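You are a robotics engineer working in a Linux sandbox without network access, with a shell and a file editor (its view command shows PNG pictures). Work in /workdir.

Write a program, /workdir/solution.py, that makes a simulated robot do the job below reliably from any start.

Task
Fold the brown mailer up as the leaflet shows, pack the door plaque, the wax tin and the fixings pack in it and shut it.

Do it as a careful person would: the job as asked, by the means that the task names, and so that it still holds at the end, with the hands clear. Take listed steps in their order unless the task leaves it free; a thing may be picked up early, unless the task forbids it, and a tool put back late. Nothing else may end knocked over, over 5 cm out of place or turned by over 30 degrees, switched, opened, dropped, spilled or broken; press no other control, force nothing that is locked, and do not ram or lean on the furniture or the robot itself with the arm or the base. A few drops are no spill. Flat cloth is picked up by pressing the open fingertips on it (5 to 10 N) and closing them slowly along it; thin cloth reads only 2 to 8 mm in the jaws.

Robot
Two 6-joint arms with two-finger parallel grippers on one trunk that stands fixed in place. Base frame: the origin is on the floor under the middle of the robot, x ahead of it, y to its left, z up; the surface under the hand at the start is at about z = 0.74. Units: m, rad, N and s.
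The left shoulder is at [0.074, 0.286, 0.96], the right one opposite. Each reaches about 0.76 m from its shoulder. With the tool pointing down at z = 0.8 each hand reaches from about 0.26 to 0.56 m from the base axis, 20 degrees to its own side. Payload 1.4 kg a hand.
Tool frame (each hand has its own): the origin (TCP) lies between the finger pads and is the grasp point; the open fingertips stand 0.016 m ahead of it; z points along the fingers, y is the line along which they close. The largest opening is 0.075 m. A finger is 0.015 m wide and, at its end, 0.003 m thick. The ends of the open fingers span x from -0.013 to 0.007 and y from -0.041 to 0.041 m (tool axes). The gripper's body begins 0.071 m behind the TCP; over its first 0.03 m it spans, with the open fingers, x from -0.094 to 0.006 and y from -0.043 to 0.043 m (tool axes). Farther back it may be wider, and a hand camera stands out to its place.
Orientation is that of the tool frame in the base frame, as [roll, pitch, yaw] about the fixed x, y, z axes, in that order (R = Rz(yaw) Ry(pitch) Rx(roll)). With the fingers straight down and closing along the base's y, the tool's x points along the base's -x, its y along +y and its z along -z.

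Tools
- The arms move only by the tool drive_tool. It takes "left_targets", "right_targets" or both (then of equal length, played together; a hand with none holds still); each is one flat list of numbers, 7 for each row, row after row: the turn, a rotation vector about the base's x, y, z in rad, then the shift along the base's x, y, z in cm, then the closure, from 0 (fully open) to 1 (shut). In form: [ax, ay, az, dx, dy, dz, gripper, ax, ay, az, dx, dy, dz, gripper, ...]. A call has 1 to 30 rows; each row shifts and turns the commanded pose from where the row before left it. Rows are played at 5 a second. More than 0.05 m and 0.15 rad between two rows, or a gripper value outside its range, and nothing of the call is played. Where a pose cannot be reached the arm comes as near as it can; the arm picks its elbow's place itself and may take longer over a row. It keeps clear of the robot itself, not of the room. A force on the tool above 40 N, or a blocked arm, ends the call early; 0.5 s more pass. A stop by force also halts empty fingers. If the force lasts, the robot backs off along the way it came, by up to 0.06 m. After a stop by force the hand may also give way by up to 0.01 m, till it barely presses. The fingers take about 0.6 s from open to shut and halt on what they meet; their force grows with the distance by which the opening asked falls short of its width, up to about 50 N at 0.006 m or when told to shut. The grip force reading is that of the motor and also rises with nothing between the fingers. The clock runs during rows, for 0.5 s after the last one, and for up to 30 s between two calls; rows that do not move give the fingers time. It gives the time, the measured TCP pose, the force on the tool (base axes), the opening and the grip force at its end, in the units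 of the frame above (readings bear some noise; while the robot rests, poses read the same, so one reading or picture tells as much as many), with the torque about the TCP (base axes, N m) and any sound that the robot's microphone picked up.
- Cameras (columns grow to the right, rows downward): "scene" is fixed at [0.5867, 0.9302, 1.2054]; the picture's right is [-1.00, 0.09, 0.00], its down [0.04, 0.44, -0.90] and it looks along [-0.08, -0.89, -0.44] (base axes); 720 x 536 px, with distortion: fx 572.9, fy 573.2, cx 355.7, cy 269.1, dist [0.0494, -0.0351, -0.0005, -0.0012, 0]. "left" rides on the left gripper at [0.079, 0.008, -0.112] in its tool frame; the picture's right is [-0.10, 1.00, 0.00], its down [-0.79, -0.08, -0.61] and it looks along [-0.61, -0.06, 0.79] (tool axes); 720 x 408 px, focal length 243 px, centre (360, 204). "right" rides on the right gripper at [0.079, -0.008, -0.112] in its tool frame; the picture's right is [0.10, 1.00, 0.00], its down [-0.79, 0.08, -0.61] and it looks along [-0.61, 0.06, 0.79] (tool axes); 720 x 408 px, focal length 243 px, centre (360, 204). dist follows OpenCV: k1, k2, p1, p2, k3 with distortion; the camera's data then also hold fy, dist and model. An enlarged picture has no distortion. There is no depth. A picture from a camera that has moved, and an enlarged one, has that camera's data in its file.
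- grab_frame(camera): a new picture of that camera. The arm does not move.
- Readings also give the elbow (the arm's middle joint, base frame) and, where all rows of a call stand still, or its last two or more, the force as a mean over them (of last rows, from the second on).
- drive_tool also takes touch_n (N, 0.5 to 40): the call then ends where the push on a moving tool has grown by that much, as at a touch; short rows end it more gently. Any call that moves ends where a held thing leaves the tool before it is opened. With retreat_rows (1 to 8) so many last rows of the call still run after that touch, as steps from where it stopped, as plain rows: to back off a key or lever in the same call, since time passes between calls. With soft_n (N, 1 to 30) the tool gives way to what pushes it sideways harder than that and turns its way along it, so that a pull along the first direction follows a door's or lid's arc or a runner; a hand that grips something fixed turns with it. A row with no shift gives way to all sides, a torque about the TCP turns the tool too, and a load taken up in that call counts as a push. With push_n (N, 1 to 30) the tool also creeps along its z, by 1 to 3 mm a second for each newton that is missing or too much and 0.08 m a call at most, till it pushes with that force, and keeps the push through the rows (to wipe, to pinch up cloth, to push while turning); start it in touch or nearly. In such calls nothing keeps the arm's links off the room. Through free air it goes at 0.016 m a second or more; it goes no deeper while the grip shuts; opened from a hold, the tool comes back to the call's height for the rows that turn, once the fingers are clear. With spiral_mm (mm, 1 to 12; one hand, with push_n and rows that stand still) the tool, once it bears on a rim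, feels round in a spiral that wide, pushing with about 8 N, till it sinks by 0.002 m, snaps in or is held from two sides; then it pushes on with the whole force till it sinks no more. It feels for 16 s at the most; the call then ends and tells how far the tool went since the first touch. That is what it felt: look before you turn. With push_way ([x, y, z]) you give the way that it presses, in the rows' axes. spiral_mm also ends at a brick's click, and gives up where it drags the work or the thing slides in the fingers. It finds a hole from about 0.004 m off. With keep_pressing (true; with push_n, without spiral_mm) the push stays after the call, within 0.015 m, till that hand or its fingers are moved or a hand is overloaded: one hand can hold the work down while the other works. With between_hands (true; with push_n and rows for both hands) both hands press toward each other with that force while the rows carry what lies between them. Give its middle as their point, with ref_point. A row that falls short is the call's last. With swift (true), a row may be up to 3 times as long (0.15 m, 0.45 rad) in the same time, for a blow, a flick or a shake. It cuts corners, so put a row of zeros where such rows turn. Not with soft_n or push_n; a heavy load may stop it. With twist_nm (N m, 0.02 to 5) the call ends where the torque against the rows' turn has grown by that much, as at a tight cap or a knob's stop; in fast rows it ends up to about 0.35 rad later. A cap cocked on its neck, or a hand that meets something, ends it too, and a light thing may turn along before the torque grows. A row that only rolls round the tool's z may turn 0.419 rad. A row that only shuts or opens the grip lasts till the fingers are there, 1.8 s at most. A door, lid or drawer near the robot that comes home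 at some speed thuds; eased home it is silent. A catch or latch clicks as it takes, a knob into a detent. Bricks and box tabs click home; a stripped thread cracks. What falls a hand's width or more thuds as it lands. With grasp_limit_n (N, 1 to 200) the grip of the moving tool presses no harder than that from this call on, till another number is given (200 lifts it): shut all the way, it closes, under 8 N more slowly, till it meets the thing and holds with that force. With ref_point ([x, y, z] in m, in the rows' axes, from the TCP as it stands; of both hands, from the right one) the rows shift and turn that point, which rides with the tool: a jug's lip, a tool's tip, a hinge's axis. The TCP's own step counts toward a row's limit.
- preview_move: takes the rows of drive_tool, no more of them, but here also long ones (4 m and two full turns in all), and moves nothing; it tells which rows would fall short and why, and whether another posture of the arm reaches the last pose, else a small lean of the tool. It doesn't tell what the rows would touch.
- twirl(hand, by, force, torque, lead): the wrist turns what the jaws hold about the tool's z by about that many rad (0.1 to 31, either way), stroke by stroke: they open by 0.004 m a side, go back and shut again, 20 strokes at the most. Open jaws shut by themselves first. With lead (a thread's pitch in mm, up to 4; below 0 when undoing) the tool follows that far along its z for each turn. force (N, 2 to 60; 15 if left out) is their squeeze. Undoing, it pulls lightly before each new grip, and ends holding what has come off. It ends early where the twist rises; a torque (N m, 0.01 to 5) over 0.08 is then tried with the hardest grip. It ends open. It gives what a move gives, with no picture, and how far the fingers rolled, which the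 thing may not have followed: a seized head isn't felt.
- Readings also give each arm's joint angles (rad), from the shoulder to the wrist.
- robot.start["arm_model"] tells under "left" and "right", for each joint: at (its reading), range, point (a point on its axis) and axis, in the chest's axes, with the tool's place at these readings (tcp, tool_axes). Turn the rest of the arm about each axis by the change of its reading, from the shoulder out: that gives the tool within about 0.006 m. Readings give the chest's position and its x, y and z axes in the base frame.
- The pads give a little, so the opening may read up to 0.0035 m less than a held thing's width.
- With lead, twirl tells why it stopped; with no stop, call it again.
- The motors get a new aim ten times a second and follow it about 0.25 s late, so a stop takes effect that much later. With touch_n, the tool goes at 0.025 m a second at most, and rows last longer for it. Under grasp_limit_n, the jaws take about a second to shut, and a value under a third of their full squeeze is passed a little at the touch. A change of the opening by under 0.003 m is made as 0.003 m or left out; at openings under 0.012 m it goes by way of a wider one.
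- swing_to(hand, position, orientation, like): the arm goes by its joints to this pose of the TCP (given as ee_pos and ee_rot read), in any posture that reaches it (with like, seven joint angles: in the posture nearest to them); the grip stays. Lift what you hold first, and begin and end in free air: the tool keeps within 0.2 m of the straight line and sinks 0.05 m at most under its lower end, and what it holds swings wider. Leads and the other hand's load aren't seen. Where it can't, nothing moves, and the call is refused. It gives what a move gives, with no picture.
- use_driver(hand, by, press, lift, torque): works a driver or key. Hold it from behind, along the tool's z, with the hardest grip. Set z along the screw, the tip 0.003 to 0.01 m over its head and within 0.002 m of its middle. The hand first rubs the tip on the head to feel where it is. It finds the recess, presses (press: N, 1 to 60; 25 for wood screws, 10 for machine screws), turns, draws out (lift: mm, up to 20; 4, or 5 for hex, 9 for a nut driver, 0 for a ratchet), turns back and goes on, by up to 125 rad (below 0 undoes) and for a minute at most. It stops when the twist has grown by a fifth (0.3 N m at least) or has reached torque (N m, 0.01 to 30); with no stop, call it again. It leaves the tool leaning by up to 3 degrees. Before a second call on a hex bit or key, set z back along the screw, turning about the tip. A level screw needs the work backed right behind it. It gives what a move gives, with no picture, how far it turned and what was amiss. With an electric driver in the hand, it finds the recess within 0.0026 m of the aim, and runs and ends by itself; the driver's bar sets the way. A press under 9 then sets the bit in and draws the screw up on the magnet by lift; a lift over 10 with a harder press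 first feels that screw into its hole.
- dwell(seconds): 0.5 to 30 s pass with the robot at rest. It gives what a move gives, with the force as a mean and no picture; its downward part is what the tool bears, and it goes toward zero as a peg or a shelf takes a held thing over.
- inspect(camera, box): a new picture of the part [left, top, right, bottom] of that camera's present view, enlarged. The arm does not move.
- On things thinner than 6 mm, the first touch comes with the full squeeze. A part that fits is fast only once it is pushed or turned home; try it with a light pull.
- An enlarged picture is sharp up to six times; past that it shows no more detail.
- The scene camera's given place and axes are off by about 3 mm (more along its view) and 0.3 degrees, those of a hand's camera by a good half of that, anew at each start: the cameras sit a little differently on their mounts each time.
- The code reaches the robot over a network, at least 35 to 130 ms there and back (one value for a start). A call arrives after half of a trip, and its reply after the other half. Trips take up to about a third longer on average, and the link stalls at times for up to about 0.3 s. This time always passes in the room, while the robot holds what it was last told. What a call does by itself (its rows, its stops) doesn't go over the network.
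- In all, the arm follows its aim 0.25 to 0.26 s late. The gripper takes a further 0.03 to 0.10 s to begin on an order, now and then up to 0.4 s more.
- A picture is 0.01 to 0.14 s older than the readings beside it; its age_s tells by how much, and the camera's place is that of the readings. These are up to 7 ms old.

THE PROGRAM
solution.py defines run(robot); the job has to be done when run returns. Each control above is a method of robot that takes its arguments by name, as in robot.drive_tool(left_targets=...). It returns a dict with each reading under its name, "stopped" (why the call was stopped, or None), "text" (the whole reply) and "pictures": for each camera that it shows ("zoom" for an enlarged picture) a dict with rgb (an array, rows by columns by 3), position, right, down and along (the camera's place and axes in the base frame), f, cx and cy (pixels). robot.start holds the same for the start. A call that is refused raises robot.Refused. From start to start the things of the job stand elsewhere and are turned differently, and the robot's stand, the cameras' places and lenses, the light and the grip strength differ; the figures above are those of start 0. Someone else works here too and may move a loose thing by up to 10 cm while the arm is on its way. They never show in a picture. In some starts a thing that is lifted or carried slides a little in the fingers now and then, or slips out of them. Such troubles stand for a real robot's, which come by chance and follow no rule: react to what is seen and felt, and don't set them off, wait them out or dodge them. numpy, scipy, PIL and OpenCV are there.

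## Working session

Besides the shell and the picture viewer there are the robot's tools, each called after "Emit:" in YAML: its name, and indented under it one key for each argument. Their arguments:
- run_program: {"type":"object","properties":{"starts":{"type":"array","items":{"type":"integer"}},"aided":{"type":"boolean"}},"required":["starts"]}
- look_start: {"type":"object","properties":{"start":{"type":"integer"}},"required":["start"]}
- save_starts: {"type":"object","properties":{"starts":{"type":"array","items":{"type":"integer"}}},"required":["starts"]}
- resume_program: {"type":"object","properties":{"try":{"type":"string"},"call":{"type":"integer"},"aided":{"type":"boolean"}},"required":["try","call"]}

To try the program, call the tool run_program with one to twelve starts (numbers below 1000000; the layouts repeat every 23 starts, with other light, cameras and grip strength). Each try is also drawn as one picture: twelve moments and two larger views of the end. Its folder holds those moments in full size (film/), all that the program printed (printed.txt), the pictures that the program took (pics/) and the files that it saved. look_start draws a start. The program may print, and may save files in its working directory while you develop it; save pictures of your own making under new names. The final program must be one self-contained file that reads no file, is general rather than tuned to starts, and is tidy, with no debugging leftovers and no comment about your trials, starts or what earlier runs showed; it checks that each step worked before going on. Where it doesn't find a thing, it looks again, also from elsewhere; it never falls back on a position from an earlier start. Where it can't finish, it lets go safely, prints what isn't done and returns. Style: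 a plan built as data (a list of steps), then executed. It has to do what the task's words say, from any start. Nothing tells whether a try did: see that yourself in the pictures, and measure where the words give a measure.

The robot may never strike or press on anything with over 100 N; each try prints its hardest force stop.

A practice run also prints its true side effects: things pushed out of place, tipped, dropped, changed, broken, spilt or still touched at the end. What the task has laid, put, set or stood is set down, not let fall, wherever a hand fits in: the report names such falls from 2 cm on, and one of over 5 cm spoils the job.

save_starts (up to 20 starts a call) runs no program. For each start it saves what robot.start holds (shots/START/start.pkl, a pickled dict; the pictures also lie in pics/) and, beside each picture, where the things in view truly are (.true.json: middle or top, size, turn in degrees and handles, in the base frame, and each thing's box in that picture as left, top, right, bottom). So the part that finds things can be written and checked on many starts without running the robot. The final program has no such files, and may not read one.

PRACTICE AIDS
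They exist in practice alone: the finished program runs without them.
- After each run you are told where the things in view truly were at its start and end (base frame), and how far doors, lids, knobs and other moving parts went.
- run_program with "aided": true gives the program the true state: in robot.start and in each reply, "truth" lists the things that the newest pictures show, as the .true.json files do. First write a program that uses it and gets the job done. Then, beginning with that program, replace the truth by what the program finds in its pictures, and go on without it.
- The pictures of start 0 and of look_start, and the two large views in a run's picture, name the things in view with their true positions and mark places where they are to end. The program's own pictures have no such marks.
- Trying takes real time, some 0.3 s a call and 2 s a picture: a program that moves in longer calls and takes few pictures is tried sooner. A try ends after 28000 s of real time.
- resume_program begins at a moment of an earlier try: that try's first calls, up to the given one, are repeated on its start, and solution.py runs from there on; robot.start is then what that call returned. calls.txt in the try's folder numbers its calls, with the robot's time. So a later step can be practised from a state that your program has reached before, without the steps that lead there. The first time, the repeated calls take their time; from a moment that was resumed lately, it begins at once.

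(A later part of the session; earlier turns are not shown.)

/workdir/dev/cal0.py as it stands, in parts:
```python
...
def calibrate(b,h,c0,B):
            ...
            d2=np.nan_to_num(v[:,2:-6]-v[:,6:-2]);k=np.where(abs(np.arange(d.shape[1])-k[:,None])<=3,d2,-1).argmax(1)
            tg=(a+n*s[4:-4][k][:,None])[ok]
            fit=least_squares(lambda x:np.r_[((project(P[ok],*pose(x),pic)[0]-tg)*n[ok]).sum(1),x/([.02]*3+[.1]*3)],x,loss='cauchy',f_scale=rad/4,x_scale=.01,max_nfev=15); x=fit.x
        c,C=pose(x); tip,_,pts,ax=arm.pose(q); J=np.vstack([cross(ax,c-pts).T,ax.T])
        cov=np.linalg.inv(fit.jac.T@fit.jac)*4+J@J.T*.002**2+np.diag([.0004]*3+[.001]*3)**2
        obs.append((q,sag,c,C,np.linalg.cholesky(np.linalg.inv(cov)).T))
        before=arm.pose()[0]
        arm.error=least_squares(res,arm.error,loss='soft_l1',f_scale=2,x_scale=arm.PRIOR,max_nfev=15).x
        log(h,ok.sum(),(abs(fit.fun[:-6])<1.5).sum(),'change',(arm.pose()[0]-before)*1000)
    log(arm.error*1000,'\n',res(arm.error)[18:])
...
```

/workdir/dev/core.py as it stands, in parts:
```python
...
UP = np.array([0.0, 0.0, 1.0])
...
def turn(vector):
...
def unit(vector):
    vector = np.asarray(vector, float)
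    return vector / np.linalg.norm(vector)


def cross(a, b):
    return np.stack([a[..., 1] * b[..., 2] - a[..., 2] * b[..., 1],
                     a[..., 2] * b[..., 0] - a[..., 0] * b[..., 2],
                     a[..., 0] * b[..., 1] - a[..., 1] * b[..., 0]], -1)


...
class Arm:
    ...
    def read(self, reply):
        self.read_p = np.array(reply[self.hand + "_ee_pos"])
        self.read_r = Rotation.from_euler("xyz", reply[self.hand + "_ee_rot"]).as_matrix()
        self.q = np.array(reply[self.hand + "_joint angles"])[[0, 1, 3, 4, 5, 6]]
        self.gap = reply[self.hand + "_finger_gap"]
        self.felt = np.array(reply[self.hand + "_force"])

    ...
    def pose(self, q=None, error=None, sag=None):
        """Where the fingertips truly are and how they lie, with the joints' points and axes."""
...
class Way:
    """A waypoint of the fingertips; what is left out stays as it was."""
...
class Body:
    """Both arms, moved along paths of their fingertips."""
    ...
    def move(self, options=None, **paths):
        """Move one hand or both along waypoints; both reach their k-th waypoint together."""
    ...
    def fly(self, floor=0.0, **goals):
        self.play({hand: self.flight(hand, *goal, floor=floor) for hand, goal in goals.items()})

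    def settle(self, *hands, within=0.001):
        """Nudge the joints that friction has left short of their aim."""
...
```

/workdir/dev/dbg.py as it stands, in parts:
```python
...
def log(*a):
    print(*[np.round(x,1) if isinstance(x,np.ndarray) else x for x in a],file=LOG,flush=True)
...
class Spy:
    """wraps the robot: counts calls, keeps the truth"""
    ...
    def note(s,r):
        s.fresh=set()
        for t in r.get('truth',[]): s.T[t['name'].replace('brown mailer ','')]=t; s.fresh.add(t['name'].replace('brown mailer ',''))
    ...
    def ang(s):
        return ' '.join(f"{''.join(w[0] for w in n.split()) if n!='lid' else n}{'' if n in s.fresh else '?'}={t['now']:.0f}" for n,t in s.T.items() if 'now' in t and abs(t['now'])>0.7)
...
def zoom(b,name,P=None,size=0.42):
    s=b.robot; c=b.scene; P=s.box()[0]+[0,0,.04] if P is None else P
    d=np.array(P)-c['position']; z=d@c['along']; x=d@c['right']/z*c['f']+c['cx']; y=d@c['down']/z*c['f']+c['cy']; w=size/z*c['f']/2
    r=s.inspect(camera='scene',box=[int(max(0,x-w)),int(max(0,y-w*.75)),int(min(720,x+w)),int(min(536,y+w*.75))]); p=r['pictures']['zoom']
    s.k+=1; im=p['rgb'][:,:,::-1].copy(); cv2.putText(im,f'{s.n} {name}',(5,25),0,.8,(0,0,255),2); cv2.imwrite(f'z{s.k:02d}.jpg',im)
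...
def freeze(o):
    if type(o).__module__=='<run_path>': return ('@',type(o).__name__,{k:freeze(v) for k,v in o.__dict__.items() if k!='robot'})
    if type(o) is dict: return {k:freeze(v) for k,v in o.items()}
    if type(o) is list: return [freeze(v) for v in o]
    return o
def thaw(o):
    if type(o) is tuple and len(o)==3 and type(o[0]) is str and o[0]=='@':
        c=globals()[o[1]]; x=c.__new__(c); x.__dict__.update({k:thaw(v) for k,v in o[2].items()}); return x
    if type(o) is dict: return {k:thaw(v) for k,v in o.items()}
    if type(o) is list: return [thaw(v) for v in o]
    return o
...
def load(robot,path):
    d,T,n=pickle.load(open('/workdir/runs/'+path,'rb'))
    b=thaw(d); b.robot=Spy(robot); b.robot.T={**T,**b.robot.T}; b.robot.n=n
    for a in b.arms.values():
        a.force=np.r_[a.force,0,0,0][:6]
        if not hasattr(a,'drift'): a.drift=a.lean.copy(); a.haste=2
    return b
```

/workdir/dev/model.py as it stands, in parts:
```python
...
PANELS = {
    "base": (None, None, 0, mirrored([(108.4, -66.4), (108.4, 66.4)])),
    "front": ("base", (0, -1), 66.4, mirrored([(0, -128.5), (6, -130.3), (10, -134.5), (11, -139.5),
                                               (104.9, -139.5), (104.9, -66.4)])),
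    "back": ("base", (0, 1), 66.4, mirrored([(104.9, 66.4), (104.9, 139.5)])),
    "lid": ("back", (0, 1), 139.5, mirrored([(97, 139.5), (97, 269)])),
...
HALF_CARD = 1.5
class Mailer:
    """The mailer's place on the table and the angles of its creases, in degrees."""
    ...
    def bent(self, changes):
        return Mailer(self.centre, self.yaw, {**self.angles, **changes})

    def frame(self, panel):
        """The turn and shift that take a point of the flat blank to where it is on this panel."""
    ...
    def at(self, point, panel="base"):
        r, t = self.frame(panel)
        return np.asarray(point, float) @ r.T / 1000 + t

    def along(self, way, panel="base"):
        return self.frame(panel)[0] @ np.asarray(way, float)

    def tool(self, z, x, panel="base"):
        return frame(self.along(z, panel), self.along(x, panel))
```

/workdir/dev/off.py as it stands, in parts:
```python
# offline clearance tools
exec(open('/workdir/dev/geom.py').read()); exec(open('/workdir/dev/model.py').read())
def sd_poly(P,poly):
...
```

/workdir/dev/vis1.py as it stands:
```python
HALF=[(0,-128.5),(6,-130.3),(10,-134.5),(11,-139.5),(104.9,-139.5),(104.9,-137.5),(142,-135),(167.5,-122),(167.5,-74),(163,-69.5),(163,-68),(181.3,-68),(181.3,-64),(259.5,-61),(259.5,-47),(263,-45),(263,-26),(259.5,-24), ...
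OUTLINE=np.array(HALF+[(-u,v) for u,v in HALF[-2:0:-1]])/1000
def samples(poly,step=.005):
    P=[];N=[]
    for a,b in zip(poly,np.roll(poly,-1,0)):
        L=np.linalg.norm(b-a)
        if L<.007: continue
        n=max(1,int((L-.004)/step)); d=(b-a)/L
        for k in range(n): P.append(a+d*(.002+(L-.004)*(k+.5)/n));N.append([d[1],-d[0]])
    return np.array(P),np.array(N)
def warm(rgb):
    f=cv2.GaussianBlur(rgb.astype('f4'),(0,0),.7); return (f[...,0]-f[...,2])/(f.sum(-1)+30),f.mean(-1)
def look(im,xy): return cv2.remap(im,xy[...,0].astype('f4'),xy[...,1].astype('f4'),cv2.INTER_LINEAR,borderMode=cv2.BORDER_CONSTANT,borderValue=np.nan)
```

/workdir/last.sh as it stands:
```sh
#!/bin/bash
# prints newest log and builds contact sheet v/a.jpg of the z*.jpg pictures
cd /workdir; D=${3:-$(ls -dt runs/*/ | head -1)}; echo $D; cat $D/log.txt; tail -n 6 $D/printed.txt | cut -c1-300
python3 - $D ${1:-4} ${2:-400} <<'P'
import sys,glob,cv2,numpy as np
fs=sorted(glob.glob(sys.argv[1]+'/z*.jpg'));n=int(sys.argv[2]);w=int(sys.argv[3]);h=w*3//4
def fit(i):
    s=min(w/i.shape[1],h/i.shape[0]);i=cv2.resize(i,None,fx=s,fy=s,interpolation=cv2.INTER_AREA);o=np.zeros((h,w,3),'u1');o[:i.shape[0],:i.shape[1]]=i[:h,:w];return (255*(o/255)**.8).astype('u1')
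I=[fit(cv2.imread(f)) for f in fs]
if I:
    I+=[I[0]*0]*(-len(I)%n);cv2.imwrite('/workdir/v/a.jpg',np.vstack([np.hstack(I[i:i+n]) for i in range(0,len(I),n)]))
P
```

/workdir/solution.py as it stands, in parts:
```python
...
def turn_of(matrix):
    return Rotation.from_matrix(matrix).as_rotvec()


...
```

```bash
cd /workdir; python3 - <<'E'
import re
s=open('dev/model.py').read()
s=s[:s.index('    def tool(self')]+'''    def tool(self, heading, dip, roll, panel="base"):
        """Fingers that point along heading (from u toward v) and dip, rolled from having the camera beneath them."""
        heading, dip, roll = np.radians([heading, dip, roll])
        level = np.array([np.cos(heading), np.sin(heading), 0])
        z, x = level * np.cos(dip) - UP * np.sin(dip), -level * np.sin(dip) - UP * np.cos(dip)
        return self.frame(panel)[0] @ turn(z * roll) @ frame(z, x)
'''
open('dev/model.py','w').write(s)
E
cat > dev/steps.py <<'E'


OPEN = 0.075
HOME = {"left": np.array([0.30, 0.50, 0.97]), "right": np.array([0.32, -0.24, 0.97])}


def grip_for(gap):
    return float(np.clip(1 - gap / OPEN, 0, 1))


class Job:
    def __init__(self, robot):
        self.body = Body(robot)
        self.mailer = None

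    def home(self, *hands):
        goals = {}
        for hand in hands:
            out = unit((HOME[hand] - self.body.arms[hand].points[0]) * [1, 1, 0])
            goals[hand] = (HOME[hand], frame(0.2 * out - UP, -out), 1)
        self.body.fly(floor=0.86, **goals)

    def press(self, hand, point, axes, force=14, grip=1, floor=0.0, above=0.018):
        """Pin the card to the table."""
        body, tip = self.body, self.mailer.at([*point, HALF_CARD])
        body.fly(floor=floor, **{hand: (tip + UP * above, axes, grip)})
        body.settle(hand, within=0.002)
        body.move(**{hand: [Way(tip + UP * 0.001, step=0.007), Way(force=-UP * force / 3), Way(force=-UP * force)]})

    def let_go(self, hand, way=(0, 0, 0.04)):
        arm = self.body.arms[hand]
        self.body.move(**{hand: [Way(force=np.zeros(3)), Way(arm.pose(arm.aim)[0] + way)]})

    def slide(self, hand, point, attitude, places):
        """Press two fingertips on the base and slide the mailer through these places."""
        self.press(hand, point, self.mailer.tool(*attitude), force=12, grip=0.15, floor=0.8)
        ways, last = [], self.mailer
        for x, y, yaw in places:
            count = int(abs(yaw - last.yaw) / 10) + 1
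            for t in np.arange(1, count + 1) / count:
                m = Mailer(last.centre[:2] * (1 - t) + np.array([x, y]) * t, last.yaw * (1 - t) + yaw * t, last.angles)
                ways.append(Way(m.at([*point, HALF_CARD + 1]), m.tool(*attitude)))
            last = m
        self.body.move(**{hand: ways + [Way()]})
        self.mailer = last
        self.let_go(hand)

    def prise(self, panel, edge, tilt, heading, wait=2):
        """Bend a flat panel up with one finger on its crease and the other against its free edge."""
        body, m = self.body, self.mailer
        _, way, crease, _ = PANELS[panel]
        way = np.array([*way, 0.0])
        width = np.r_[edge, 0] @ way - crease
        opening = min(75, width + 5)
        pivot = m.at([*edge, HALF_CARD]) - m.along(way) * (opening - 2.5) / 1000

        def stance(angle, down, lift, gap, **more):
            fold = turn(cross(m.along(way), UP) * np.radians(angle))
            out, normal = fold @ m.along(way), fold @ UP
            tip = pivot + out * (gap / 2 + 1) / 1000
            inner, outer = -UP * down - lift * normal, lift * normal
            moment = cross(pivot - tip, inner) + cross(pivot + out * gap / 1000 - tip, outer)
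            return Way(tip, fold @ m.tool(heading, 90, 0), force=np.r_[inner + outer, moment], **more)

        first = stance(-2.3, 0, 0, opening, step=0.004)
        body.fly(floor=0.79, left=(first.tip + UP * 0.012, first.axes, grip_for(opening / 1000)))
        body.settle("left")
        body.move(left=[first, stance(-2.3, 6, -1, opening), stance(-2.3, 16, -1, opening)])
        self.note("down", "left")
        gap = width - 1
        body.move(left=[stance(-2.3, 16, 0, gap, grip=grip_for((width - 13) / 1000)), Way(), Way(), Way()],
                  options={"grasp_limit_n": 10})
        self.note("pinch", "left")
        lift = 0.33 / width * 1000 * (0.7 if "inner" in panel else 1)
        body.move(left=[stance(a, 16, min(a / 12, 1) * lift, gap, step=0.004)
                        for a in np.linspace(0, tilt, int(tilt / 9) + 2)[1:]] + [Way()] * int(5 * wait))
        self.note("tilted", "left")
        rest = 0.58 * tilt
        back = stance(rest, 10, 0, gap, step=0.005)
        body.move(left=[back, Way(grip=grip_for(opening / 1000), force=np.zeros(3)), Way(),
                        Way(back.tip + m.along(way) * 0.004 + UP * 0.05)], options={"grasp_limit_n": 200})
        self.mailer = m.bent({panel: rest})
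        self.note("free", "left")

    def arc(self, hinge, panel, point, angles, axes, moment, step=0.012):
        """Waypoints that keep the fingertips on a point of a panel while a crease folds through these angles."""
        parent, way, crease, _ = PANELS[hinge]
        ways = []
        for k, angle in enumerate(angles):
            m = self.mailer.bent({hinge: angle})
            tip = m.at(point, panel)
            swing = cross(m.along([way[1], -way[0], 0], parent), tip - m.at([way[0] * crease, way[1] * crease, 0], parent))
            ways.append(Way(tip, axes(angle) if callable(axes) else axes, force=swing * moment / (swing @ swing), step=step))
            ways[-1].fold = {hinge: angle}
        return ways
E
cat > dev/aid.py <<'E'
SHORT={'front wall':'front','back wall':'back','lid':'lid'}
def pname(n):
    for p in PANELS:
        if p!='base' and all(w in n.split() for w in p.split()) and len(n.split())<=len(p.split())+1 and (p not in('front','back','lid') or n in SHORT): return p
def truth(j):
    s=j.body.robot; t=s.T['brown mailer']; ang=dict(j.mailer.angles) if j.mailer else dict.fromkeys(PANELS,0.)
    for n in s.fresh:
        if 'now' in s.T[n]:
            p=pname(n)
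            if p: ang[p]=s.T[n]['now']
            else: log('unknown',n)
    yaw=t['yaw']
    if {'right outer wall','left outer wall'}<=s.fresh:
        d=np.array(s.T['right outer wall']['pivot'])-s.T['left outer wall']['pivot']; yaw=np.degrees(np.arctan2(d[1],d[0]))
    return Mailer(t['centre'],yaw,ang)
def _look(j,*a,**k): j.mailer=truth(j)
def abbr(p): return ''.join(w[0] for w in p.split()).upper() if ' ' in p else p
def _note(j,tag,*hands):
    b=j.body; s=b.robot; m=truth(j); B=m.axes; out=[f"#{s.n} t{b.reply['clock']:.0f} {tag}"]; fr={pname(n) for n in s.fresh}
    for h in hands:
        a=b.arms[h]; p=a.pose()[0]; I=lambda v:str(np.round(v).astype(int).tolist()).replace(' ','')
        out+=[h[0].upper()+I(B.T@(p-m.centre)*1000),'e'+I(B.T@(p-a.pose(a.aim)[0])*1000),'F'+I(B.T@a.felt)]+([f'gap{a.gap*1000:.1f}'] if a.gap>.001 else [])
    t=s.T['brown mailer']
    log(*out,'|',' '.join(f"{abbr(p)}={v:.0f}" for p,v in m.angles.items() if abs(v)>.7 and p in fr),f"| {m.centre[0]*1000:.0f},{m.centre[1]*1000:.0f},{m.yaw:.1f}",f"tilt{t['tilt']}" if t['tilt'] else '',f'MISS {b.worst*1000:.0f}' if getattr(b,'worst',0)>.002 else ''); b.worst=0
Job.look=_look; Job.note=_note
def begin(robot):
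    j=Job(Spy(robot)); j.body.scene={k:v for k,v in robot.start['pictures']['scene'].items() if k!='rgb'}; j.body.reply=robot.start; j.look(); return j
def shot(j,name,P=(0,0,50),size=.42): zoom(j.body,name,truth(j).at(P),size)
def keep(j):
    s=j.body.robot; j.body.reply={k:v for k,v in j.body.reply.items() if k!='pictures'}; pickle.dump((freeze(j),s.T,s.n),open(f'state{s.n}.pkl','wb')); log('SAVED',s.n)
def resume(robot,path):
    d,T,n=pickle.load(open('/workdir/runs/'+path,'rb')); j=thaw(d); s=j.body.robot=Spy(robot); s.T={**T,**s.T}; s.n=n; return j
def cal(j,h): m=j.mailer; calibrate(j.body,h,m.centre-UP*.0015,m.axes)
E
cat > dev/x.py <<'E'
def run(robot):
    t0=time.time(); log('wall',t0%10000)
    j=begin(robot); b=j.body; log([n for n in b.robot.T])
    j.home('right'); cal(j,'left'); j.home('left'); cal(j,'right'); j.home('right'); j.look(); keep(j)
    j.slide('left',(0,20),(30,90,0),[(.39,.24,j.mailer.yaw),(.405,.22,-25)]); j.look(); j.note('slid','left'); keep(j)
    j.prise('tuck',(-50,336),35,0,wait=8); j.look(); shot(j,'tuck',(0,200,20)); keep(j)
    log('wall',time.time()%10000)
E
cat > b.sh <<'E'
#!/bin/bash
cd /workdir; cat dev/core.py dev/model.py dev/steps.py dev/dbg.py dev/vis1.py dev/cal0.py dev/aid.py ${1:-dev/x.py} > solution.py; python3 -m py_compile solution.py
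E
chmod +x b.sh; sed -i "s/^        log(h,ok.sum/        0 and log(h,ok.sum/; s/^    log(arm.error\*1000,.*/    log(h,np.round(arm.error*1000))/" dev/cal0.py; ./b.sh
```

```text
(no output)
```

Emit:
run_program:
  starts: [0,8,13,21]
  aided: true

```text
start 0: the program ran to its end; ended at 95 s after 48 calls; force stops 0; side effects: none; picture: runs/029_start0/film.png
truly, at the start (base frame, m): brown mailer middle [0.434, 0.152, 0.741], turned -29.0 degrees; door plaque middle [0.393, -0.33, 0.765], turned 16.0 degrees; brown mailer inside top [0.435, 0.155, 0.743], turned -29.0 degrees; wax tin middle [0.374, -0.252, 0.765], turned 13.0 degrees; fixings pack middle [0.356, -0.174, 0.765], turned 8.0 degrees; order board middle [0.374, -0.252, 0.748], turned 13.0 degrees; brown mailer left front ear middle [0.266, 0.128, 0.741], turned to -0.0 degrees (shut 90.0, open 0.0); brown mailer front wall middle [0.384, 0.062, 0.741], turned to 0.0 degrees (shut 90.0, open 0.0); brown mailer left outer wall middle [0.307, 0.222, 0.741], turned to -0.0 degrees (shut 90.0, open 0.0); brown mailer left wall top middle [0.272, 0.241, 0.741], turned to 0.0 degrees (shut 90.0, open 0.0); brown mailer left inner wall middle [0.237, 0.26, 0.741], turned to -0.0 degrees (shut 90.0, open 0.0); brown mailer right front ear middle [0.502, -0.003, 0.741], turned to -0.0 degrees (shut 90.0, open 0.0); brown mailer left back ear middle [0.365, 0.306, 0.741], turned to 0.0 degrees (shut 90.0, open 0.0); brown mailer back wall middle [0.484, 0.242, 0.741], turned to -0.0 degrees (shut 90.0, open 0.0); brown mailer right outer wall middle [0.56, 0.082, 0.741], turned to 0.0 degrees (shut 90.0, open 0.0); brown mailer right wall top middle [0.595, 0.062, 0.741],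 turned to 0.0 degrees (shut 90.0, open 0.0)
truly, at the end (base frame, m): brown mailer middle [0.413, 0.195, 0.742], turned -31.0 degrees; door plaque middle [0.393, -0.33, 0.765], turned 16.0 degrees; brown mailer inside top [0.415, 0.199, 0.743], turned -31.0 degrees; wax tin middle [0.374, -0.252, 0.765], turned 13.0 degrees; fixings pack middle [0.356, -0.174, 0.765], turned 8.0 degrees; brown mailer tuck flap middle [0.568, 0.455, 0.742], turned to 0.0 degrees (shut 90.0, open 0.0); brown mailer lid middle [0.518, 0.371, 0.741], turned to 0.0 degrees (shut 90.0, open 0.0); brown mailer left lid wing middle [0.411, 0.435, 0.742], turned to 0.0 degrees (shut 90.0, open 0.0); brown mailer right lid wing middle [0.625, 0.308, 0.742], turned to 0.0 degrees (shut 90.0, open 0.0); brown mailer back wall middle [0.466, 0.284, 0.742], turned to -0.0 degrees (shut 90.0, open 0.0); brown mailer left back ear middle [0.349, 0.351, 0.742], turned to 0.0 degrees (shut 90.0, open 0.0); order board middle [0.374, -0.252, 0.748], turned 13.0 degrees; brown mailer right back ear middle [0.581, 0.214, 0.742], turned to 0.0 degrees (shut 90.0, open 0.0); brown mailer left outer wall middle [0.289, 0.269, 0.742], turned to -0.0 degrees (shut 90.0, open 0.0); brown mailer left wall top middle [0.254, 0.289, 0.742], turned to -0.0 degrees (shut 90.0, open 0.0); brown mailer left inner wall middle [0.221, 0.309, 0.741], turned to -0.0 degrees (shut 90.0, open 0.0)
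truly, parts that move: brown mailer left front ear turns from 90 (shut) to 0 (open) degrees: -0 at the start, -0 to -0 on the way, 0 at the end; brown mailer front wall turns from 90 (shut) to 0 (open) degrees: 0 at the start, 0 to 0 on the way, 0 at the end; brown mailer left outer wall turns from 90 (shut) to 0 (open) degrees: -0 at the start, -0 to -0 on the way, -0 at the end; brown mailer left wall top turns from 90 (shut) to 0 (open) degrees: 0 at the start, 0 to 0 on the way, -0 at the end; brown mailer left inner wall turns from 90 (shut) to 0 (open) degrees: -0 at the start, -0 to -0 on the way, -0 at the end; brown mailer right front ear turns from 90 (shut) to 0 (open) degrees: -0 at the start, -0 to -0 on the way, 0 at the end; brown mailer left back ear turns from 90 (shut) to 0 (open) degrees: 0 at the start, 0 to 0 on the way, 0 at the end; brown mailer back wall turns from 90 (shut) to 0 (open) degrees: -0 at the start, -0 to -0 on the way, -0 at the end

start 8: the program ran to its end; ended at 107 s after 48 calls; force stops 0; side effects: none; picture: runs/029_start8/film.png
truly, at the start (base frame, m): brown mailer middle [0.376, 0.112, 0.741], turned -59.0 degrees; door plaque middle [0.474, -0.234, 0.765], turned 93.0 degrees; brown mailer inside top [0.38, 0.114, 0.743], turned -59.0 degrees; wax tin middle [0.394, -0.234, 0.765], turned 90.0 degrees; fixings pack middle [0.314, -0.234, 0.765], turned 85.0 degrees; order board middle [0.394, -0.234, 0.748], turned 90.0 degrees; brown mailer front wall middle [0.288, 0.059, 0.741], turned to 0.0 degrees (shut 90.0, open 0.0); brown mailer right front ear middle [0.359, -0.056, 0.741], turned to -0.0 degrees (shut 90.0, open 0.0); brown mailer left front ear middle [0.22, 0.175,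 0.741], turned to -0.0 degrees (shut 90.0, open 0.0); brown mailer right outer wall middle [0.451, -0.012, 0.741], turned to 0.0 degrees (shut 90.0, open 0.0); brown mailer back wall middle [0.465, 0.165, 0.741], turned to -0.0 degrees (shut 90.0, open 0.0); brown mailer left outer wall middle [0.301, 0.236, 0.741], turned to 0.0 degrees (shut 90.0, open 0.0); brown mailer right wall top middle [0.472, -0.046, 0.741], turned to 0.0 degrees (shut 90.0, open 0.0); brown mailer left wall top middle [0.281, 0.27, 0.741], turned to 0.0 degrees (shut 90.0, open 0.0); brown mailer right back ear middle [0.533, 0.049, 0.741], turned to 0.0 degrees (shut 90.0, open 0.0); brown mailer right inner wall middle [0.492, -0.08, 0.741], turned to 0.0 degrees (shut 90.0, open 0.0)
truly, at the end (base frame, m): brown mailer middle [0.389, 0.194, 0.742], turned -62.0 degrees; door plaque middle [0.474, -0.234, 0.765], turned 93.0 degrees; brown mailer inside top [0.392, 0.196, 0.743], turned -62.0 degrees; wax tin middle [0.394, -0.234, 0.765], turned 90.0 degrees; fixings pack middle [0.314, -0.234, 0.765], turned 85.0 degrees; brown mailer tuck flap middle [0.656, 0.334, 0.742], turned to 0.0 degrees (shut 90.0, open 0.0); brown mailer lid middle [0.57, 0.289, 0.741], turned to 0.0 degrees (shut 90.0, open 0.0); brown mailer left lid wing middle [0.512, 0.4, 0.742], turned to 0.1 degrees (shut 90.0, open 0.0); brown mailer right lid wing middle [0.628, 0.179, 0.742], turned to 0.0 degrees (shut 90.0, open 0.0); brown mailer back wall middle [0.48, 0.242, 0.742], turned to -0.0 degrees (shut 90.0, open 0.0); brown mailer left back ear middle [0.416, 0.361, 0.742], turned to 0.1 degrees (shut 90.0, open 0.0); order board middle [0.394, -0.234, 0.748], turned 90.0 degrees; brown mailer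 right back ear middle [0.541, 0.122, 0.742], turned to 0.0 degrees (shut 90.0, open 0.0); brown mailer left outer wall middle [0.321, 0.323, 0.742], turned to 0.0 degrees (shut 90.0, open 0.0); brown mailer left wall top middle [0.303, 0.358, 0.742], turned to 0.0 degrees (shut 90.0, open 0.0); brown mailer left inner wall middle [0.285, 0.393, 0.742], turned to 0.0 degrees (shut 90.0, open 0.0)
truly, parts that move: brown mailer front wall turns from 90 (shut) to 0 (open) degrees: 0 at the start, 0 to 0 on the way, 0 at the end; brown mailer right front ear turns from 90 (shut) to 0 (open) degrees: -0 at the start, -0 to -0 on the way, 0 at the end; brown mailer left front ear turns from 90 (shut) to 0 (open) degrees: -0 at the start, -0 to -0 on the way, 0 at the end; brown mailer right outer wall turns from 90 (shut) to 0 (open) degrees: 0 at the start, 0 to 0 on the way, 0 at the end; brown mailer back wall turns from 90 (shut) to 0 (open) degrees: -0 at the start, -0 to -0 on the way, -0 at the end; brown mailer left outer wall turns from 90 (shut) to 0 (open) degrees: 0 at the start, 0 to 0 on the way, 0 at the end; brown mailer right wall top turns from 90 (shut) to 0 (open) degrees: 0 at the start, 0 to 0 on the way, -0 at the end; brown mailer left wall top turns from 90 (shut) to 0 (open) degrees: 0 at the start, 0 to 0 on the way, 0 at the end

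start 13: the program ran to its end; ended at 103 s after 49 calls; force stops 0; side effects: none; picture: runs/029_start13/film.png
truly, at the start (base frame, m): brown mailer middle [0.406, 0.168, 0.741], turned -61.0 degrees; door plaque middle [0.515, -0.184, 0.765], turned 91.0 degrees; brown mailer inside top [0.41, 0.17, 0.743], turned -61.0 degrees; wax tin middle [0.435, -0.181, 0.765], turned 88.0 degrees; fixings pack middle [0.355, -0.178, 0.765], turned 83.0 degrees; order board middle [0.435, -0.181, 0.748], turned 88.0 degrees; brown mailer front wall middle [0.316, 0.119, 0.741], turned to 0.0 degrees (shut 90.0, open 0.0); brown mailer left front ear middle [0.252, 0.238, 0.741], turned to -0.0 degrees (shut 90.0, open 0.0); brown mailer left outer wall middle [0.336, 0.295, 0.741], turned to 0.0 degrees (shut 90.0, open 0.0); brown mailer back wall middle [0.497, 0.218, 0.741], turned to -0.0 degrees (shut 90.0, open 0.0); brown mailer left wall top middle [0.317, 0.33, 0.741], turned to 0.0 degrees (shut 90.0, open 0.0); brown mailer right front ear middle [0.382, 0.001, 0.741], turned to -0.0 degrees (shut 90.0, open 0.0); brown mailer right outer wall middle [0.476, 0.041, 0.741], turned to 0.0 degrees (shut 90.0, open 0.0); brown mailer left back ear middle [0.43, 0.335, 0.741], turned to 0.0 degrees (shut 90.0, open 0.0); brown mailer left inner wall middle [0.298, 0.365, 0.741], turned to 0.0 degrees (shut 90.0, open 0.0); brown mailer right wall top middle [0.495, 0.006, 0.741], turned to 0.0 degrees (shut 90.0, open 0.0)
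truly, at the end (base frame, m): brown mailer middle [0.424, 0.213, 0.742], turned -65.0 degrees; door plaque middle [0.515, -0.184, 0.765], turned 91.0 degrees; brown mailer inside top [0.427, 0.215, 0.743], turned -65.0 degrees; wax tin middle [0.435, -0.181, 0.765], turned 88.0 degrees; fixings pack middle [0.355, -0.178, 0.765], turned 83.0 degrees; brown mailer tuck flap middle [0.698, 0.341, 0.742], turned to 0.0 degrees (shut 90.0, open 0.0); brown mailer lid middle [0.609, 0.299, 0.741], turned to 0.0 degrees (shut 90.0, open 0.0); brown mailer left lid wing middle [0.557, 0.413, 0.742], turned to 0.1 degrees (shut 90.0, open 0.0); brown mailer back wall middle [0.517, 0.257, 0.742], turned to -0.0 degrees (shut 90.0, open 0.0); brown mailer left back ear middle [0.459, 0.378, 0.742], turned to 0.0 degrees (shut 90.0, open 0.0); brown mailer right lid wing middle [0.662, 0.187, 0.742], turned to 0.0 degrees (shut 90.0, open 0.0); brown mailer right back ear middle [0.573, 0.134, 0.742], turned to 0.0 degrees (shut 90.0, open 0.0); order board middle [0.435, -0.181, 0.748], turned 88.0 degrees; brown mailer left outer wall middle [0.362, 0.344, 0.742], turned to -0.0 degrees (shut 90.0, open 0.0); brown mailer left wall top middle [0.346, 0.381, 0.742], turned to 0.0 degrees (shut 90.0, open 0.0); brown mailer left inner wall middle [0.329, 0.416, 0.742], turned to 0.0 degrees (shut 90.0, open 0.0)
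truly, parts that move: brown mailer front wall turns from 90 (shut) to 0 (open) degrees: 0 at the start, 0 to 0 on the way, 0 at the end; brown mailer left front ear turns from 90 (shut) to 0 (open) degrees: -0 at the start, -0 to -0 on the way, 0 at the end; brown mailer left outer wall turns from 90 (shut) to 0 (open) degrees: 0 at the start, 0 to 0 on the way, -0 at the end; brown mailer back wall turns from 90 (shut) to 0 (open) degrees: -0 at the start, -0 to -0 on the way, -0 at the end; brown mailer left wall top turns from 90 (shut) to 0 (open) degrees: 0 at the start, 0 to 0 on the way, 0 at the end; brown mailer right front ear turns from 90 (shut) to 0 (open) degrees: -0 at the start, -0 to -0 on the way, 0 at the end; brown mailer right outer wall turns from 90 (shut) to 0 (open) degrees: 0 at the start, 0 to 0 on the way, 0 at the end; brown mailer left back ear turns from 90 (shut) to 0 (open) degrees: 0 at the start, 0 to 0 on the way, 0 at the end

start 21: the program ran to its end; ended at 106 s after 48 calls; force stops 0; side effects: none; picture: runs/029_start21/film.png
truly, at the start (base frame, m): brown mailer middle [0.457, 0.159, 0.742], turned -57.0 degrees; door plaque middle [0.418, -0.179, 0.765], turned -77.0 degrees; brown mailer inside top [0.461, 0.161, 0.743], turned -57.0 degrees; wax tin middle [0.497, -0.165, 0.765], turned -80.0 degrees; fixings pack middle [0.575, -0.151, 0.765], turned -85.0 degrees; brown mailer front wall middle [0.371, 0.103, 0.741], turned to 0.0 degrees (shut 90.0, open 0.0); brown mailer left front ear middle [0.298, 0.216, 0.741], turned to 0.0 degrees (shut 90.0, open 0.0); brown mailer right front ear middle [0.446, -0.01, 0.741], turned to -0.0 degrees (shut 90.0, open 0.0); brown mailer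 left outer wall middle [0.378, 0.28, 0.742], turned to -0.0 degrees (shut 90.0, open 0.0); brown mailer left wall top middle [0.356, 0.314, 0.742], turned to -0.0 degrees (shut 90.0, open 0.0); brown mailer right outer wall middle [0.537, 0.037, 0.742], turned to 0.0 degrees (shut 90.0, open 0.0); brown mailer left inner wall middle [0.335, 0.347, 0.742], turned to -0.0 degrees (shut 90.0, open 0.0); brown mailer back wall middle [0.544, 0.215, 0.742], turned to -0.0 degrees (shut 90.0, open 0.0); brown mailer right wall top middle [0.558, 0.004, 0.742], turned to -0.0 degrees (shut 90.0, open 0.0); brown mailer left back ear middle [0.469, 0.328, 0.742], turned to 0.0 degrees (shut 90.0, open 0.0); brown mailer right inner wall middle [0.58, -0.029, 0.742], turned to -0.0 degrees (shut 90.0, open 0.0)
truly, at the end (base frame, m): brown mailer middle [0.47, 0.218, 0.742], turned -60.0 degrees; door plaque middle [0.418, -0.179, 0.765], turned -76.0 degrees; brown mailer inside top [0.473, 0.22, 0.743], turned -60.0 degrees; wax tin middle [0.496, -0.164, 0.765], turned -79.0 degrees; fixings pack middle [0.575, -0.149, 0.765], turned -84.0 degrees; brown mailer left lid wing middle [0.584, 0.43, 0.742], turned to 0.2 degrees (shut 90.0, open 0.0); brown mailer lid middle [0.646, 0.322, 0.741], turned to 0.0 degrees (shut 90.0, open 0.0); brown mailer tuck flap middle [0.73, 0.372, 0.742], turned to 0.1 degrees (shut 90.0, open 0.0); brown mailer back wall middle [0.559, 0.271, 0.742], turned to -0.0 degrees (shut 90.0, open 0.0); brown mailer left back ear middle [0.489, 0.386, 0.742], turned to 0.0 degrees (shut 90.0, open 0.0); brown mailer right lid wing middle [0.71, 0.215, 0.742], turned to 0.0 degrees (shut 90.0, open 0.0); brown mailer right back ear middle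 [0.626, 0.154, 0.742], turned to 0.1 degrees (shut 90.0, open 0.0); brown mailer left outer wall middle [0.396, 0.343, 0.742], turned to 0.0 degrees (shut 90.0, open 0.0); brown mailer left wall top middle [0.376, 0.378, 0.742], turned to 0.0 degrees (shut 90.0, open 0.0); brown mailer left inner wall middle [0.356, 0.412, 0.742], turned to 0.0 degrees (shut 90.0, open 0.0); order board middle [0.496, -0.164, 0.748], turned -79.0 degrees
truly, parts that move: brown mailer front wall turns from 90 (shut) to 0 (open) degrees: 0 at the start, 0 to 0 on the way, 0 at the end; brown mailer left front ear turns from 90 (shut) to 0 (open) degrees: 0 at the start, 0 to 0 on the way, 0 at the end; brown mailer right front ear turns from 90 (shut) to 0 (open) degrees: -0 at the start, -0 to -0 on the way, 0 at the end; brown mailer left outer wall turns from 90 (shut) to 0 (open) degrees: -0 at the start, -0 to -0 on the way, 0 at the end; brown mailer left wall top turns from 90 (shut) to 0 (open) degrees: -0 at the start, -0 to -0 on the way, 0 at the end; brown mailer right outer wall turns from 90 (shut) to 0 (open) degrees: 0 at the start, 0 to 0 on the way, 0 at the end; brown mailer left inner wall turns from 90 (shut) to 0 (open) degrees: -0 at the start, -0 to -0 on the way, 0 at the end; brown mailer back wall turns from 90 (shut) to 0 (open) degrees: -0 at the start, -0 to -0 on the way, -0 at the end
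```

```bash
cd /workdir; for d in $(ls -d runs/*/ | tail -4); do echo $d; cat $d/log.txt | cut -c1-330; done
```

```text
runs/029_start0/
wall 2914.6622564792633
['brown mailer', 'door plaque', 'inside', 'wax tin', 'fixings pack', 'order board', 'left front ear', 'front wall', 'left outer wall', 'left wall top', 'left inner wall', 'right front ear', 'left back ear', 'back wall', 'right outer wall', 'right wall top']
left [  4. -10.   3. -30.  14.  22.  -4.   2.   1.   4.  -4.  -2.  -1.  -2.  -0.  -1.  -1.   1.]
right [  2.   6.  -7.  45.  15. -27.   6.   2.  -3.  -1.  -4.   1.   1.  -1.   1.   1.  -0.   0.]
SAVED 31
#37 t68 slid L[-23,30,42] e[-2,-1,-1] F[-1,0,0] gap63.5 |  | 416,201,-31.1  MISS 93
SAVED 37
#42 t76 down L[-52,303,3] e[2,5,4] F[0,-2,17] gap71.3 |  | 416,201,-31.0  MISS 7
#43 t77 pinch L[-51,304,2] e[1,6,2] F[-1,1,18] gap55.6 |  | 416,201,-31.0  MISS 2
#46 t91 tilted L[-51,295,19] e[-1,0,-2] F[1,2,12] gap53.7 |  | 416,201,-31.0  
#47 t94 free L[-51,307,58] e[0,-2,-5] F[0,0,-1] gap72.1 |  | 413,195,-31.0  
SAVED 48
wall 3021.802181005478
runs/029_start13/
wall 2912.107917547226
['brown mailer', 'door plaque', 'inside', 'wax tin', 'fixings pack', 'order board', 'front wall', 'left front ear', 'left outer wall', 'back wall', 'left wall top', 'right front ear', 'right outer wall', 'left back ear', 'left inner wall', 'right wall top']
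left [ -6. -12.  -1. -25. -22. -30.  -6.  -2.  -2.   8.  -3.   4.  -0.  -0.   0.  -2.   1.   0.]
right [ 10.   6. -71. 103.  46.   6.   9.  -3.  -9.  -6.   3.   6.   2.   0.   2.  -2.  -0.  -0.]
SAVED 31
#38 t70 slid L[-25,21,41] e[2,-4,-2] F[0,0,0] gap63.8 |  | 404,203,-62.3  MISS 52
SAVED 38
#43 t81 down L[-75,244,3] e[1,3,8] F[1,2,16] gap71.5 |  | 402,202,-62.0  MISS 73
#44 t84 pinch L[-79,235,1] e[-5,-6,6] F[0,-1,20] gap53.5 |  | 403,203,-62.0  MISS 69
#47 t100 tilted L[-78,236,6] e[-34,-66,-15] F[-2,-8,22] gap53.9 |  | 403,203,-62.0  MISS 60
#48 t103 free L[-64,273,50] e[1,-1,-13] F[1,2,0] gap71.7 |  | 424,213,-65.0  MISS 4
SAVED 49
wall 3031.2771849632263
runs/029_start21/
wall 2911.9901711940765
['brown mailer', 'door plaque', 'inside', 'wax tin', 'fixings pack', 'front wall', 'left front ear', 'right front ear', 'left outer wall', 'left wall top', 'right outer wall', 'left inner wall', 'back wall', 'right wall top', 'left back ear', 'right inner wall']
left [  5. -10.  -2. -61.   6.  25. -14.   3.  -1.   1.  -3.  -3.   0.   1.   0.  -2.   2.  -1.]
right [  11.   -2.    9. -109.   31.  -53.  -10.   -1.    2.    7.   11.    7.   -1.    0.   -1.   -0.    1.   -0.]
SAVED 31
#37 t70 slid L[-45,5,41] e[-2,0,-1] F[0,0,-2] gap63.8 |  | 432,200,-57.6  MISS 80
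SAVED 37
#42 t82 down L[-75,238,9] e[5,4,14] F[2,1,18] gap71.7 |  | 426,198,-56.0  MISS 91
#43 t85 pinch L[-78,229,7] e[3,-2,12] F[1,0,19] gap53.5 |  | 427,199,-56.7  MISS 86
#46 t102 tilted L[-69,230,13] e[-19,-45,-8] F[0,-7,22] gap53.4 |  | 448,210,-57.6  MISS 55
#47 t106 free L[-73,236,56] e[3,1,-3] F[0,3,0] gap72.3 |  | 470,218,-59.5  MISS 27
SAVED 48
wall 3041.1005964279175
runs/029_start8/
wall 2913.339242219925
['brown mailer', 'door plaque', 'inside', 'wax tin', 'fixings pack', 'order board', 'front wall', 'right front ear', 'left front ear', 'right outer wall', 'back wall', 'left outer wall', 'right wall top', 'left wall top', 'right back ear', 'right inner wall']
left [  5.  -4.   4. -23.  25.  31.  -2.   1.  -0.   6.  -8.  -3.   0.  -0.   2.  -1.  -3.   0.]
right [ -4.  -5.  -8.  45. -11.  17.   9.  -1.  -6.  -7.  -3.  -3.  -2.   0.   0.   1.   0.   0.]
SAVED 31
#37 t72 slid L[-27,42,39] e[-1,0,-3] F[0,0,-1] gap63.8 |  | 388,195,-62.1  MISS 44
SAVED 37
#42 t83 down L[-69,259,0] e[3,3,4] F[0,0,17] gap71.7 |  | 385,193,-62.0  MISS 57
#43 t85 pinch L[-68,250,-2] e[3,-5,1] F[0,-4,19] gap53.7 |  | 386,193,-62.0  MISS 55
#46 t101 tilted L[-68,252,5] e[-24,-54,-17] F[-1,-5,20] gap53.7 |  | 386,193,-62.0  MISS 29
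#47 t107 free L[-45,301,58] e[4,-2,-5] F[0,-1,-1] gap71.7 |  | 389,194,-62.0  MISS 138
SAVED 48
wall 3037.116373062134
```

```bash
cd /workdir
cat > dev/x.py <<'E'
def run(robot):
    j=resume(robot,'029_start8/state31.pkl'); b=j.body; b.worst=0
    for F in (12,25,5):
        j.look(); m=j.mailer; at=(-m.yaw+15*(F==25)-40,90,0)
        j.press('left',(0,20),m.tool(*at),force=F,grip=0,floor=.78); j.note(f'press{F}','left'); log(np.array(b.reply['left_torque'])*100)
        if F==12: shot(j,'press',(0,20,10),.2)
        for dx,dy,da in((0,.02,0),(0,.04,0),(0,.04,15),(0,.04,30),(0,0,0)):
            k=Mailer(m.centre[:2]+[dx,dy],m.yaw+da); b.move(left=[Way(k.at([0,20,2.5]),k.tool(*at)),Way()]); j.note(f'{dy} {da}','left'); log('    ',np.array(b.reply['left_torque'])*100, np.degrees(turn_of(b.arms['left'].pose()[1]@k.tool(*at).T)))
        j.let_go('left')
E
./b.sh
```

```text
(no output)
```

Emit:
resume_program:
  try: "029_start8"
  call: 31
  aided: true

```text
start 8: the program ran to its end; ended at 101 s after 29 calls; force stops 0; side effects: none; picture: runs/030_start8/film.png
truly, at the start (base frame, m): brown mailer middle [0.376, 0.112, 0.741], turned -59.0 degrees; door plaque middle [0.474, -0.234, 0.765], turned 93.0 degrees; brown mailer inside top [0.38, 0.114, 0.743], turned -59.0 degrees; wax tin middle [0.394, -0.234, 0.765], turned 90.0 degrees; fixings pack middle [0.314, -0.234, 0.765], turned 85.0 degrees; order board middle [0.394, -0.234, 0.748], turned 90.0 degrees; brown mailer front wall middle [0.288, 0.059, 0.741], turned to 0.0 degrees (shut 90.0, open 0.0); brown mailer right front ear middle [0.359, -0.056, 0.741], turned to -0.0 degrees (shut 90.0, open 0.0); brown mailer left front ear middle [0.22, 0.175, 0.741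], turned to -0.0 degrees (shut 90.0, open 0.0); brown mailer right outer wall middle [0.451, -0.012, 0.741], turned to 0.0 degrees (shut 90.0, open 0.0); brown mailer back wall middle [0.465, 0.165, 0.741], turned to -0.0 degrees (shut 90.0, open 0.0); brown mailer left outer wall middle [0.301, 0.236, 0.741], turned to 0.0 degrees (shut 90.0, open 0.0); brown mailer right wall top middle [0.472, -0.046, 0.741], turned to 0.0 degrees (shut 90.0, open 0.0); brown mailer left wall top middle [0.281, 0.27, 0.741], turned to 0.0 degrees (shut 90.0, open 0.0); brown mailer right back ear middle [0.533, 0.049, 0.741], turned to 0.0 degrees (shut 90.0, open 0.0); brown mailer right inner wall middle [0.492, -0.08, 0.741], turned to 0.0 degrees (shut 90.0, open 0.0)
truly, at the end (base frame, m): brown mailer middle [0.362, 0.134, 0.742], turned -59.0 degrees; door plaque middle [0.474, -0.234, 0.765], turned 93.0 degrees; brown mailer inside top [0.365, 0.137, 0.743], turned -59.0 degrees; wax tin middle [0.394, -0.234, 0.765], turned 90.0 degrees; fixings pack middle [0.314, -0.234, 0.765], turned 85.0 degrees; brown mailer back wall middle [0.45, 0.188, 0.742], turned to 0.0 degrees (shut 90.0, open 0.0); brown mailer front wall middle [0.274, 0.081, 0.742], turned to 0.0 degrees (shut 90.0, open 0.0); brown mailer left outer wall middle [0.287, 0.259, 0.742], turned to 0.0 degrees (shut 90.0, open 0.0); brown mailer right outer wall middle [0.437, 0.01, 0.742], turned to 0.0 degrees (shut 90.0, open 0.0); brown mailer left back ear middle [0.379, 0.303, 0.742], turned to 0.0 degrees (shut 90.0, open 0.0); brown mailer right back ear middle [0.519, 0.071, 0.742], turned to 0.0 degrees (shut 90.0, open 0.0); brown mailer lid middle [0.537, 0.24, 0.742], turned to -0.0 degrees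 (shut 90.0, open 0.0); brown mailer left wall top middle [0.266, 0.293, 0.742], turned to 0.0 degrees (shut 90.0, open 0.0); brown mailer right wall top middle [0.457, -0.024, 0.742], turned to 0.0 degrees (shut 90.0, open 0.0); brown mailer left front ear middle [0.205, 0.197, 0.742], turned to 0.0 degrees (shut 90.0, open 0.0); brown mailer right front ear middle [0.345, -0.034, 0.742], turned to 0.0 degrees (shut 90.0, open 0.0)
truly, parts that move: brown mailer front wall turns from 90 (shut) to 0 (open) degrees: 0 at the start, 0 to 0 on the way, 0 at the end; brown mailer right front ear turns from 90 (shut) to 0 (open) degrees: -0 at the start, -0 to -0 on the way, 0 at the end; brown mailer left front ear turns from 90 (shut) to 0 (open) degrees: -0 at the start, -0 to -0 on the way, 0 at the end; brown mailer right outer wall turns from 90 (shut) to 0 (open) degrees: 0 at the start, 0 to 0 on the way, 0 at the end; brown mailer back wall turns from 90 (shut) to 0 (open) degrees: -0 at the start, -0 to -0 on the way, 0 at the end; brown mailer left outer wall turns from 90 (shut) to 0 (open) degrees: 0 at the start, 0 to 0 on the way, 0 at the end; brown mailer right wall top turns from 90 (shut) to 0 (open) degrees: 0 at the start, 0 to 0 on the way, 0 at the end; brown mailer left wall top turns from 90 (shut) to 0 (open) degrees: 0 at the start, 0 to 0 on the way, 0 at the end
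```

```bash
cd /workdir; ./last.sh 1 700
```

```text
runs/030_start8/
#35 t65 press12 L[-2,19,-1] e[-2,-1,-4] F[0,0,13] gap74.6 |  | 376,112,-58.9  
[-22.  29.   3.]
#37 t67 0.02 0 L[-3,20,0] e[13,-7,-3] F[3,-3,10] gap74.5 |  | 378,115,-59.0  
     [ 27. -25.   1.] [-1.4 -0.6 -0.9]
#38 t68 0.04 0 L[-5,24,0] e[18,-4,-2] F[5,-2,10] gap74.5 |  | 381,128,-59.4  
     [ 28. -23.  -4.] [-2.5 -1.9 -0.9]
#39 t70 0.04 15 L[0,31,1] e[25,6,-2] F[3,-1,9] gap74.6 |  | 381,132,-59.5  
     [ 25. -13.  -7.] [-2.8 -4.5 -1.2]
#40 t71 0.04 30 L[2,38,1] e[26,16,-1] F[5,0,8] gap74.6 |  | 379,137,-59.2  
     [ 21.  -6. -11.] [-1.9 -6.4 -1.3]
#41 t73 0 0 L[22,37,2] e[3,23,0] F[-1,4,11] gap74.5 |  | 372,132,-60.0  
     [-25.  25.  11.] [ 1.1 -3.8  0.4]
#45 t79 press25 L[0,17,-2] e[0,-3,-5] F[2,0,28] gap74.6 |  | 370,131,-59.8  
[ 35. -12.  -7.]
#46 t80 0.02 0 L[-1,19,0] e[16,-11,-2] F[4,-3,22] gap74.3 |  | 370,131,-59.8  
     [ 73. -30.   9.] [-2.4 -0.8 -0.3]
#47 t81 0.04 0 L[-2,21,3] e[32,-19,0] F[6,-6,22] gap74.0 |  | 370,131,-59.8  
     [ 67. -26.   1.] [-6.1 -0.7 -0.3]
#48 t83 0.04 15 L[2,29,4] e[42,-11,1] F[7,-4,21] gap74.0 |  | 370,131,-59.8  
     [68. -6. -8.] [-7.4 -3.2 -1. ]
#49 t84 0.04 30 L[3,36,3] e[48,-1,1] F[6,-3,20] gap74.0 |  | 370,131,-59.9  
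     [55.  8. -5.] [-7.9 -5.3 -0.8]
#50 t86 0 0 L[3,20,-2] e[3,0,-4] F[-1,0,24] gap74.6 |  | 370,131,-59.9  
     [ 7.  2. 75.] [-0.1  0.   4.2]
#54 t92 press5 L[-3,20,0] e[-3,0,-3] F[-1,0,7] gap74.6 |  | 370,131,-60.1  
[-17.  13.   2.]
#55 t93 0.02 0 L[-8,26,0] e[7,-1,-2] F[2,2,4] gap74.8 |  | 371,135,-60.1  
     [-7. 11.  3.] [-0.4 -0.7 -0.7]
#56 t94 0.04 0 L[-14,33,1] e[11,0,-2] F[3,0,3] gap74.6 |  | 371,143,-60.4  
     [0. 6. 3.] [-0.8 -1.3 -0.7]
#57 t96 0.04 15 L[-17,37,1] e[11,5,-2] F[3,2,3] gap74.8 |  | 371,145,-59.8  
     [  3.  -5. -10.] [-0.9 -2.3 -1.3]
#58 t97 0.04 30 L[-23,37,1] e[8,6,-2] F[2,1,3] gap74.8 |  | 369,146,-58.8  
     [  1.   2. -11.] [-0.3 -2.2 -1.1]
#59 t99 0 0 L[4,34,1] e[-4,9,-1] F[-2,1,5] gap74.6 |  | 362,135,-58.8  
     [-11.   6.   6.] [ 1.4 -0.8  0. ]
```

```bash
cd /workdir; cat > dev/x.py <<'E'
def run(robot):
    j=resume(robot,'029_start8/state31.pkl'); b=j.body; b.worst=0; L=b.arms['left']
    for pin in(1,0):
      j.look(); m=j.mailer
      if pin: j.press('right',(90,-30),m.tool(150,55,0),force=25,floor=.8)
      else: j.let_go('right'); j.home('right')
      for name,at,g in(('vert',(20,90,0),1),('corner',(20,60,0),1),('side',(20,60,90),1))[:3 if pin else 2]:
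        for F in(6,16):
          j.look(); m=j.mailer
          j.press('left',(-70,0),m.tool(*at),force=F,grip=g,floor=.76); t=L.pose(L.aim)[0]
          for s in(1,-1):
            b.move(left=[Way(t+m.along([0,s*.02,0]),force=m.along([0,s*F*.7,-F]),step=.004),Way()]); j.note(f'{name} {F} {s}','left'); log('      ',m.axes.T@L.felt)
          j.let_go('left',(0,0,.02))
E
./b.sh
```

```text
(no output)
```

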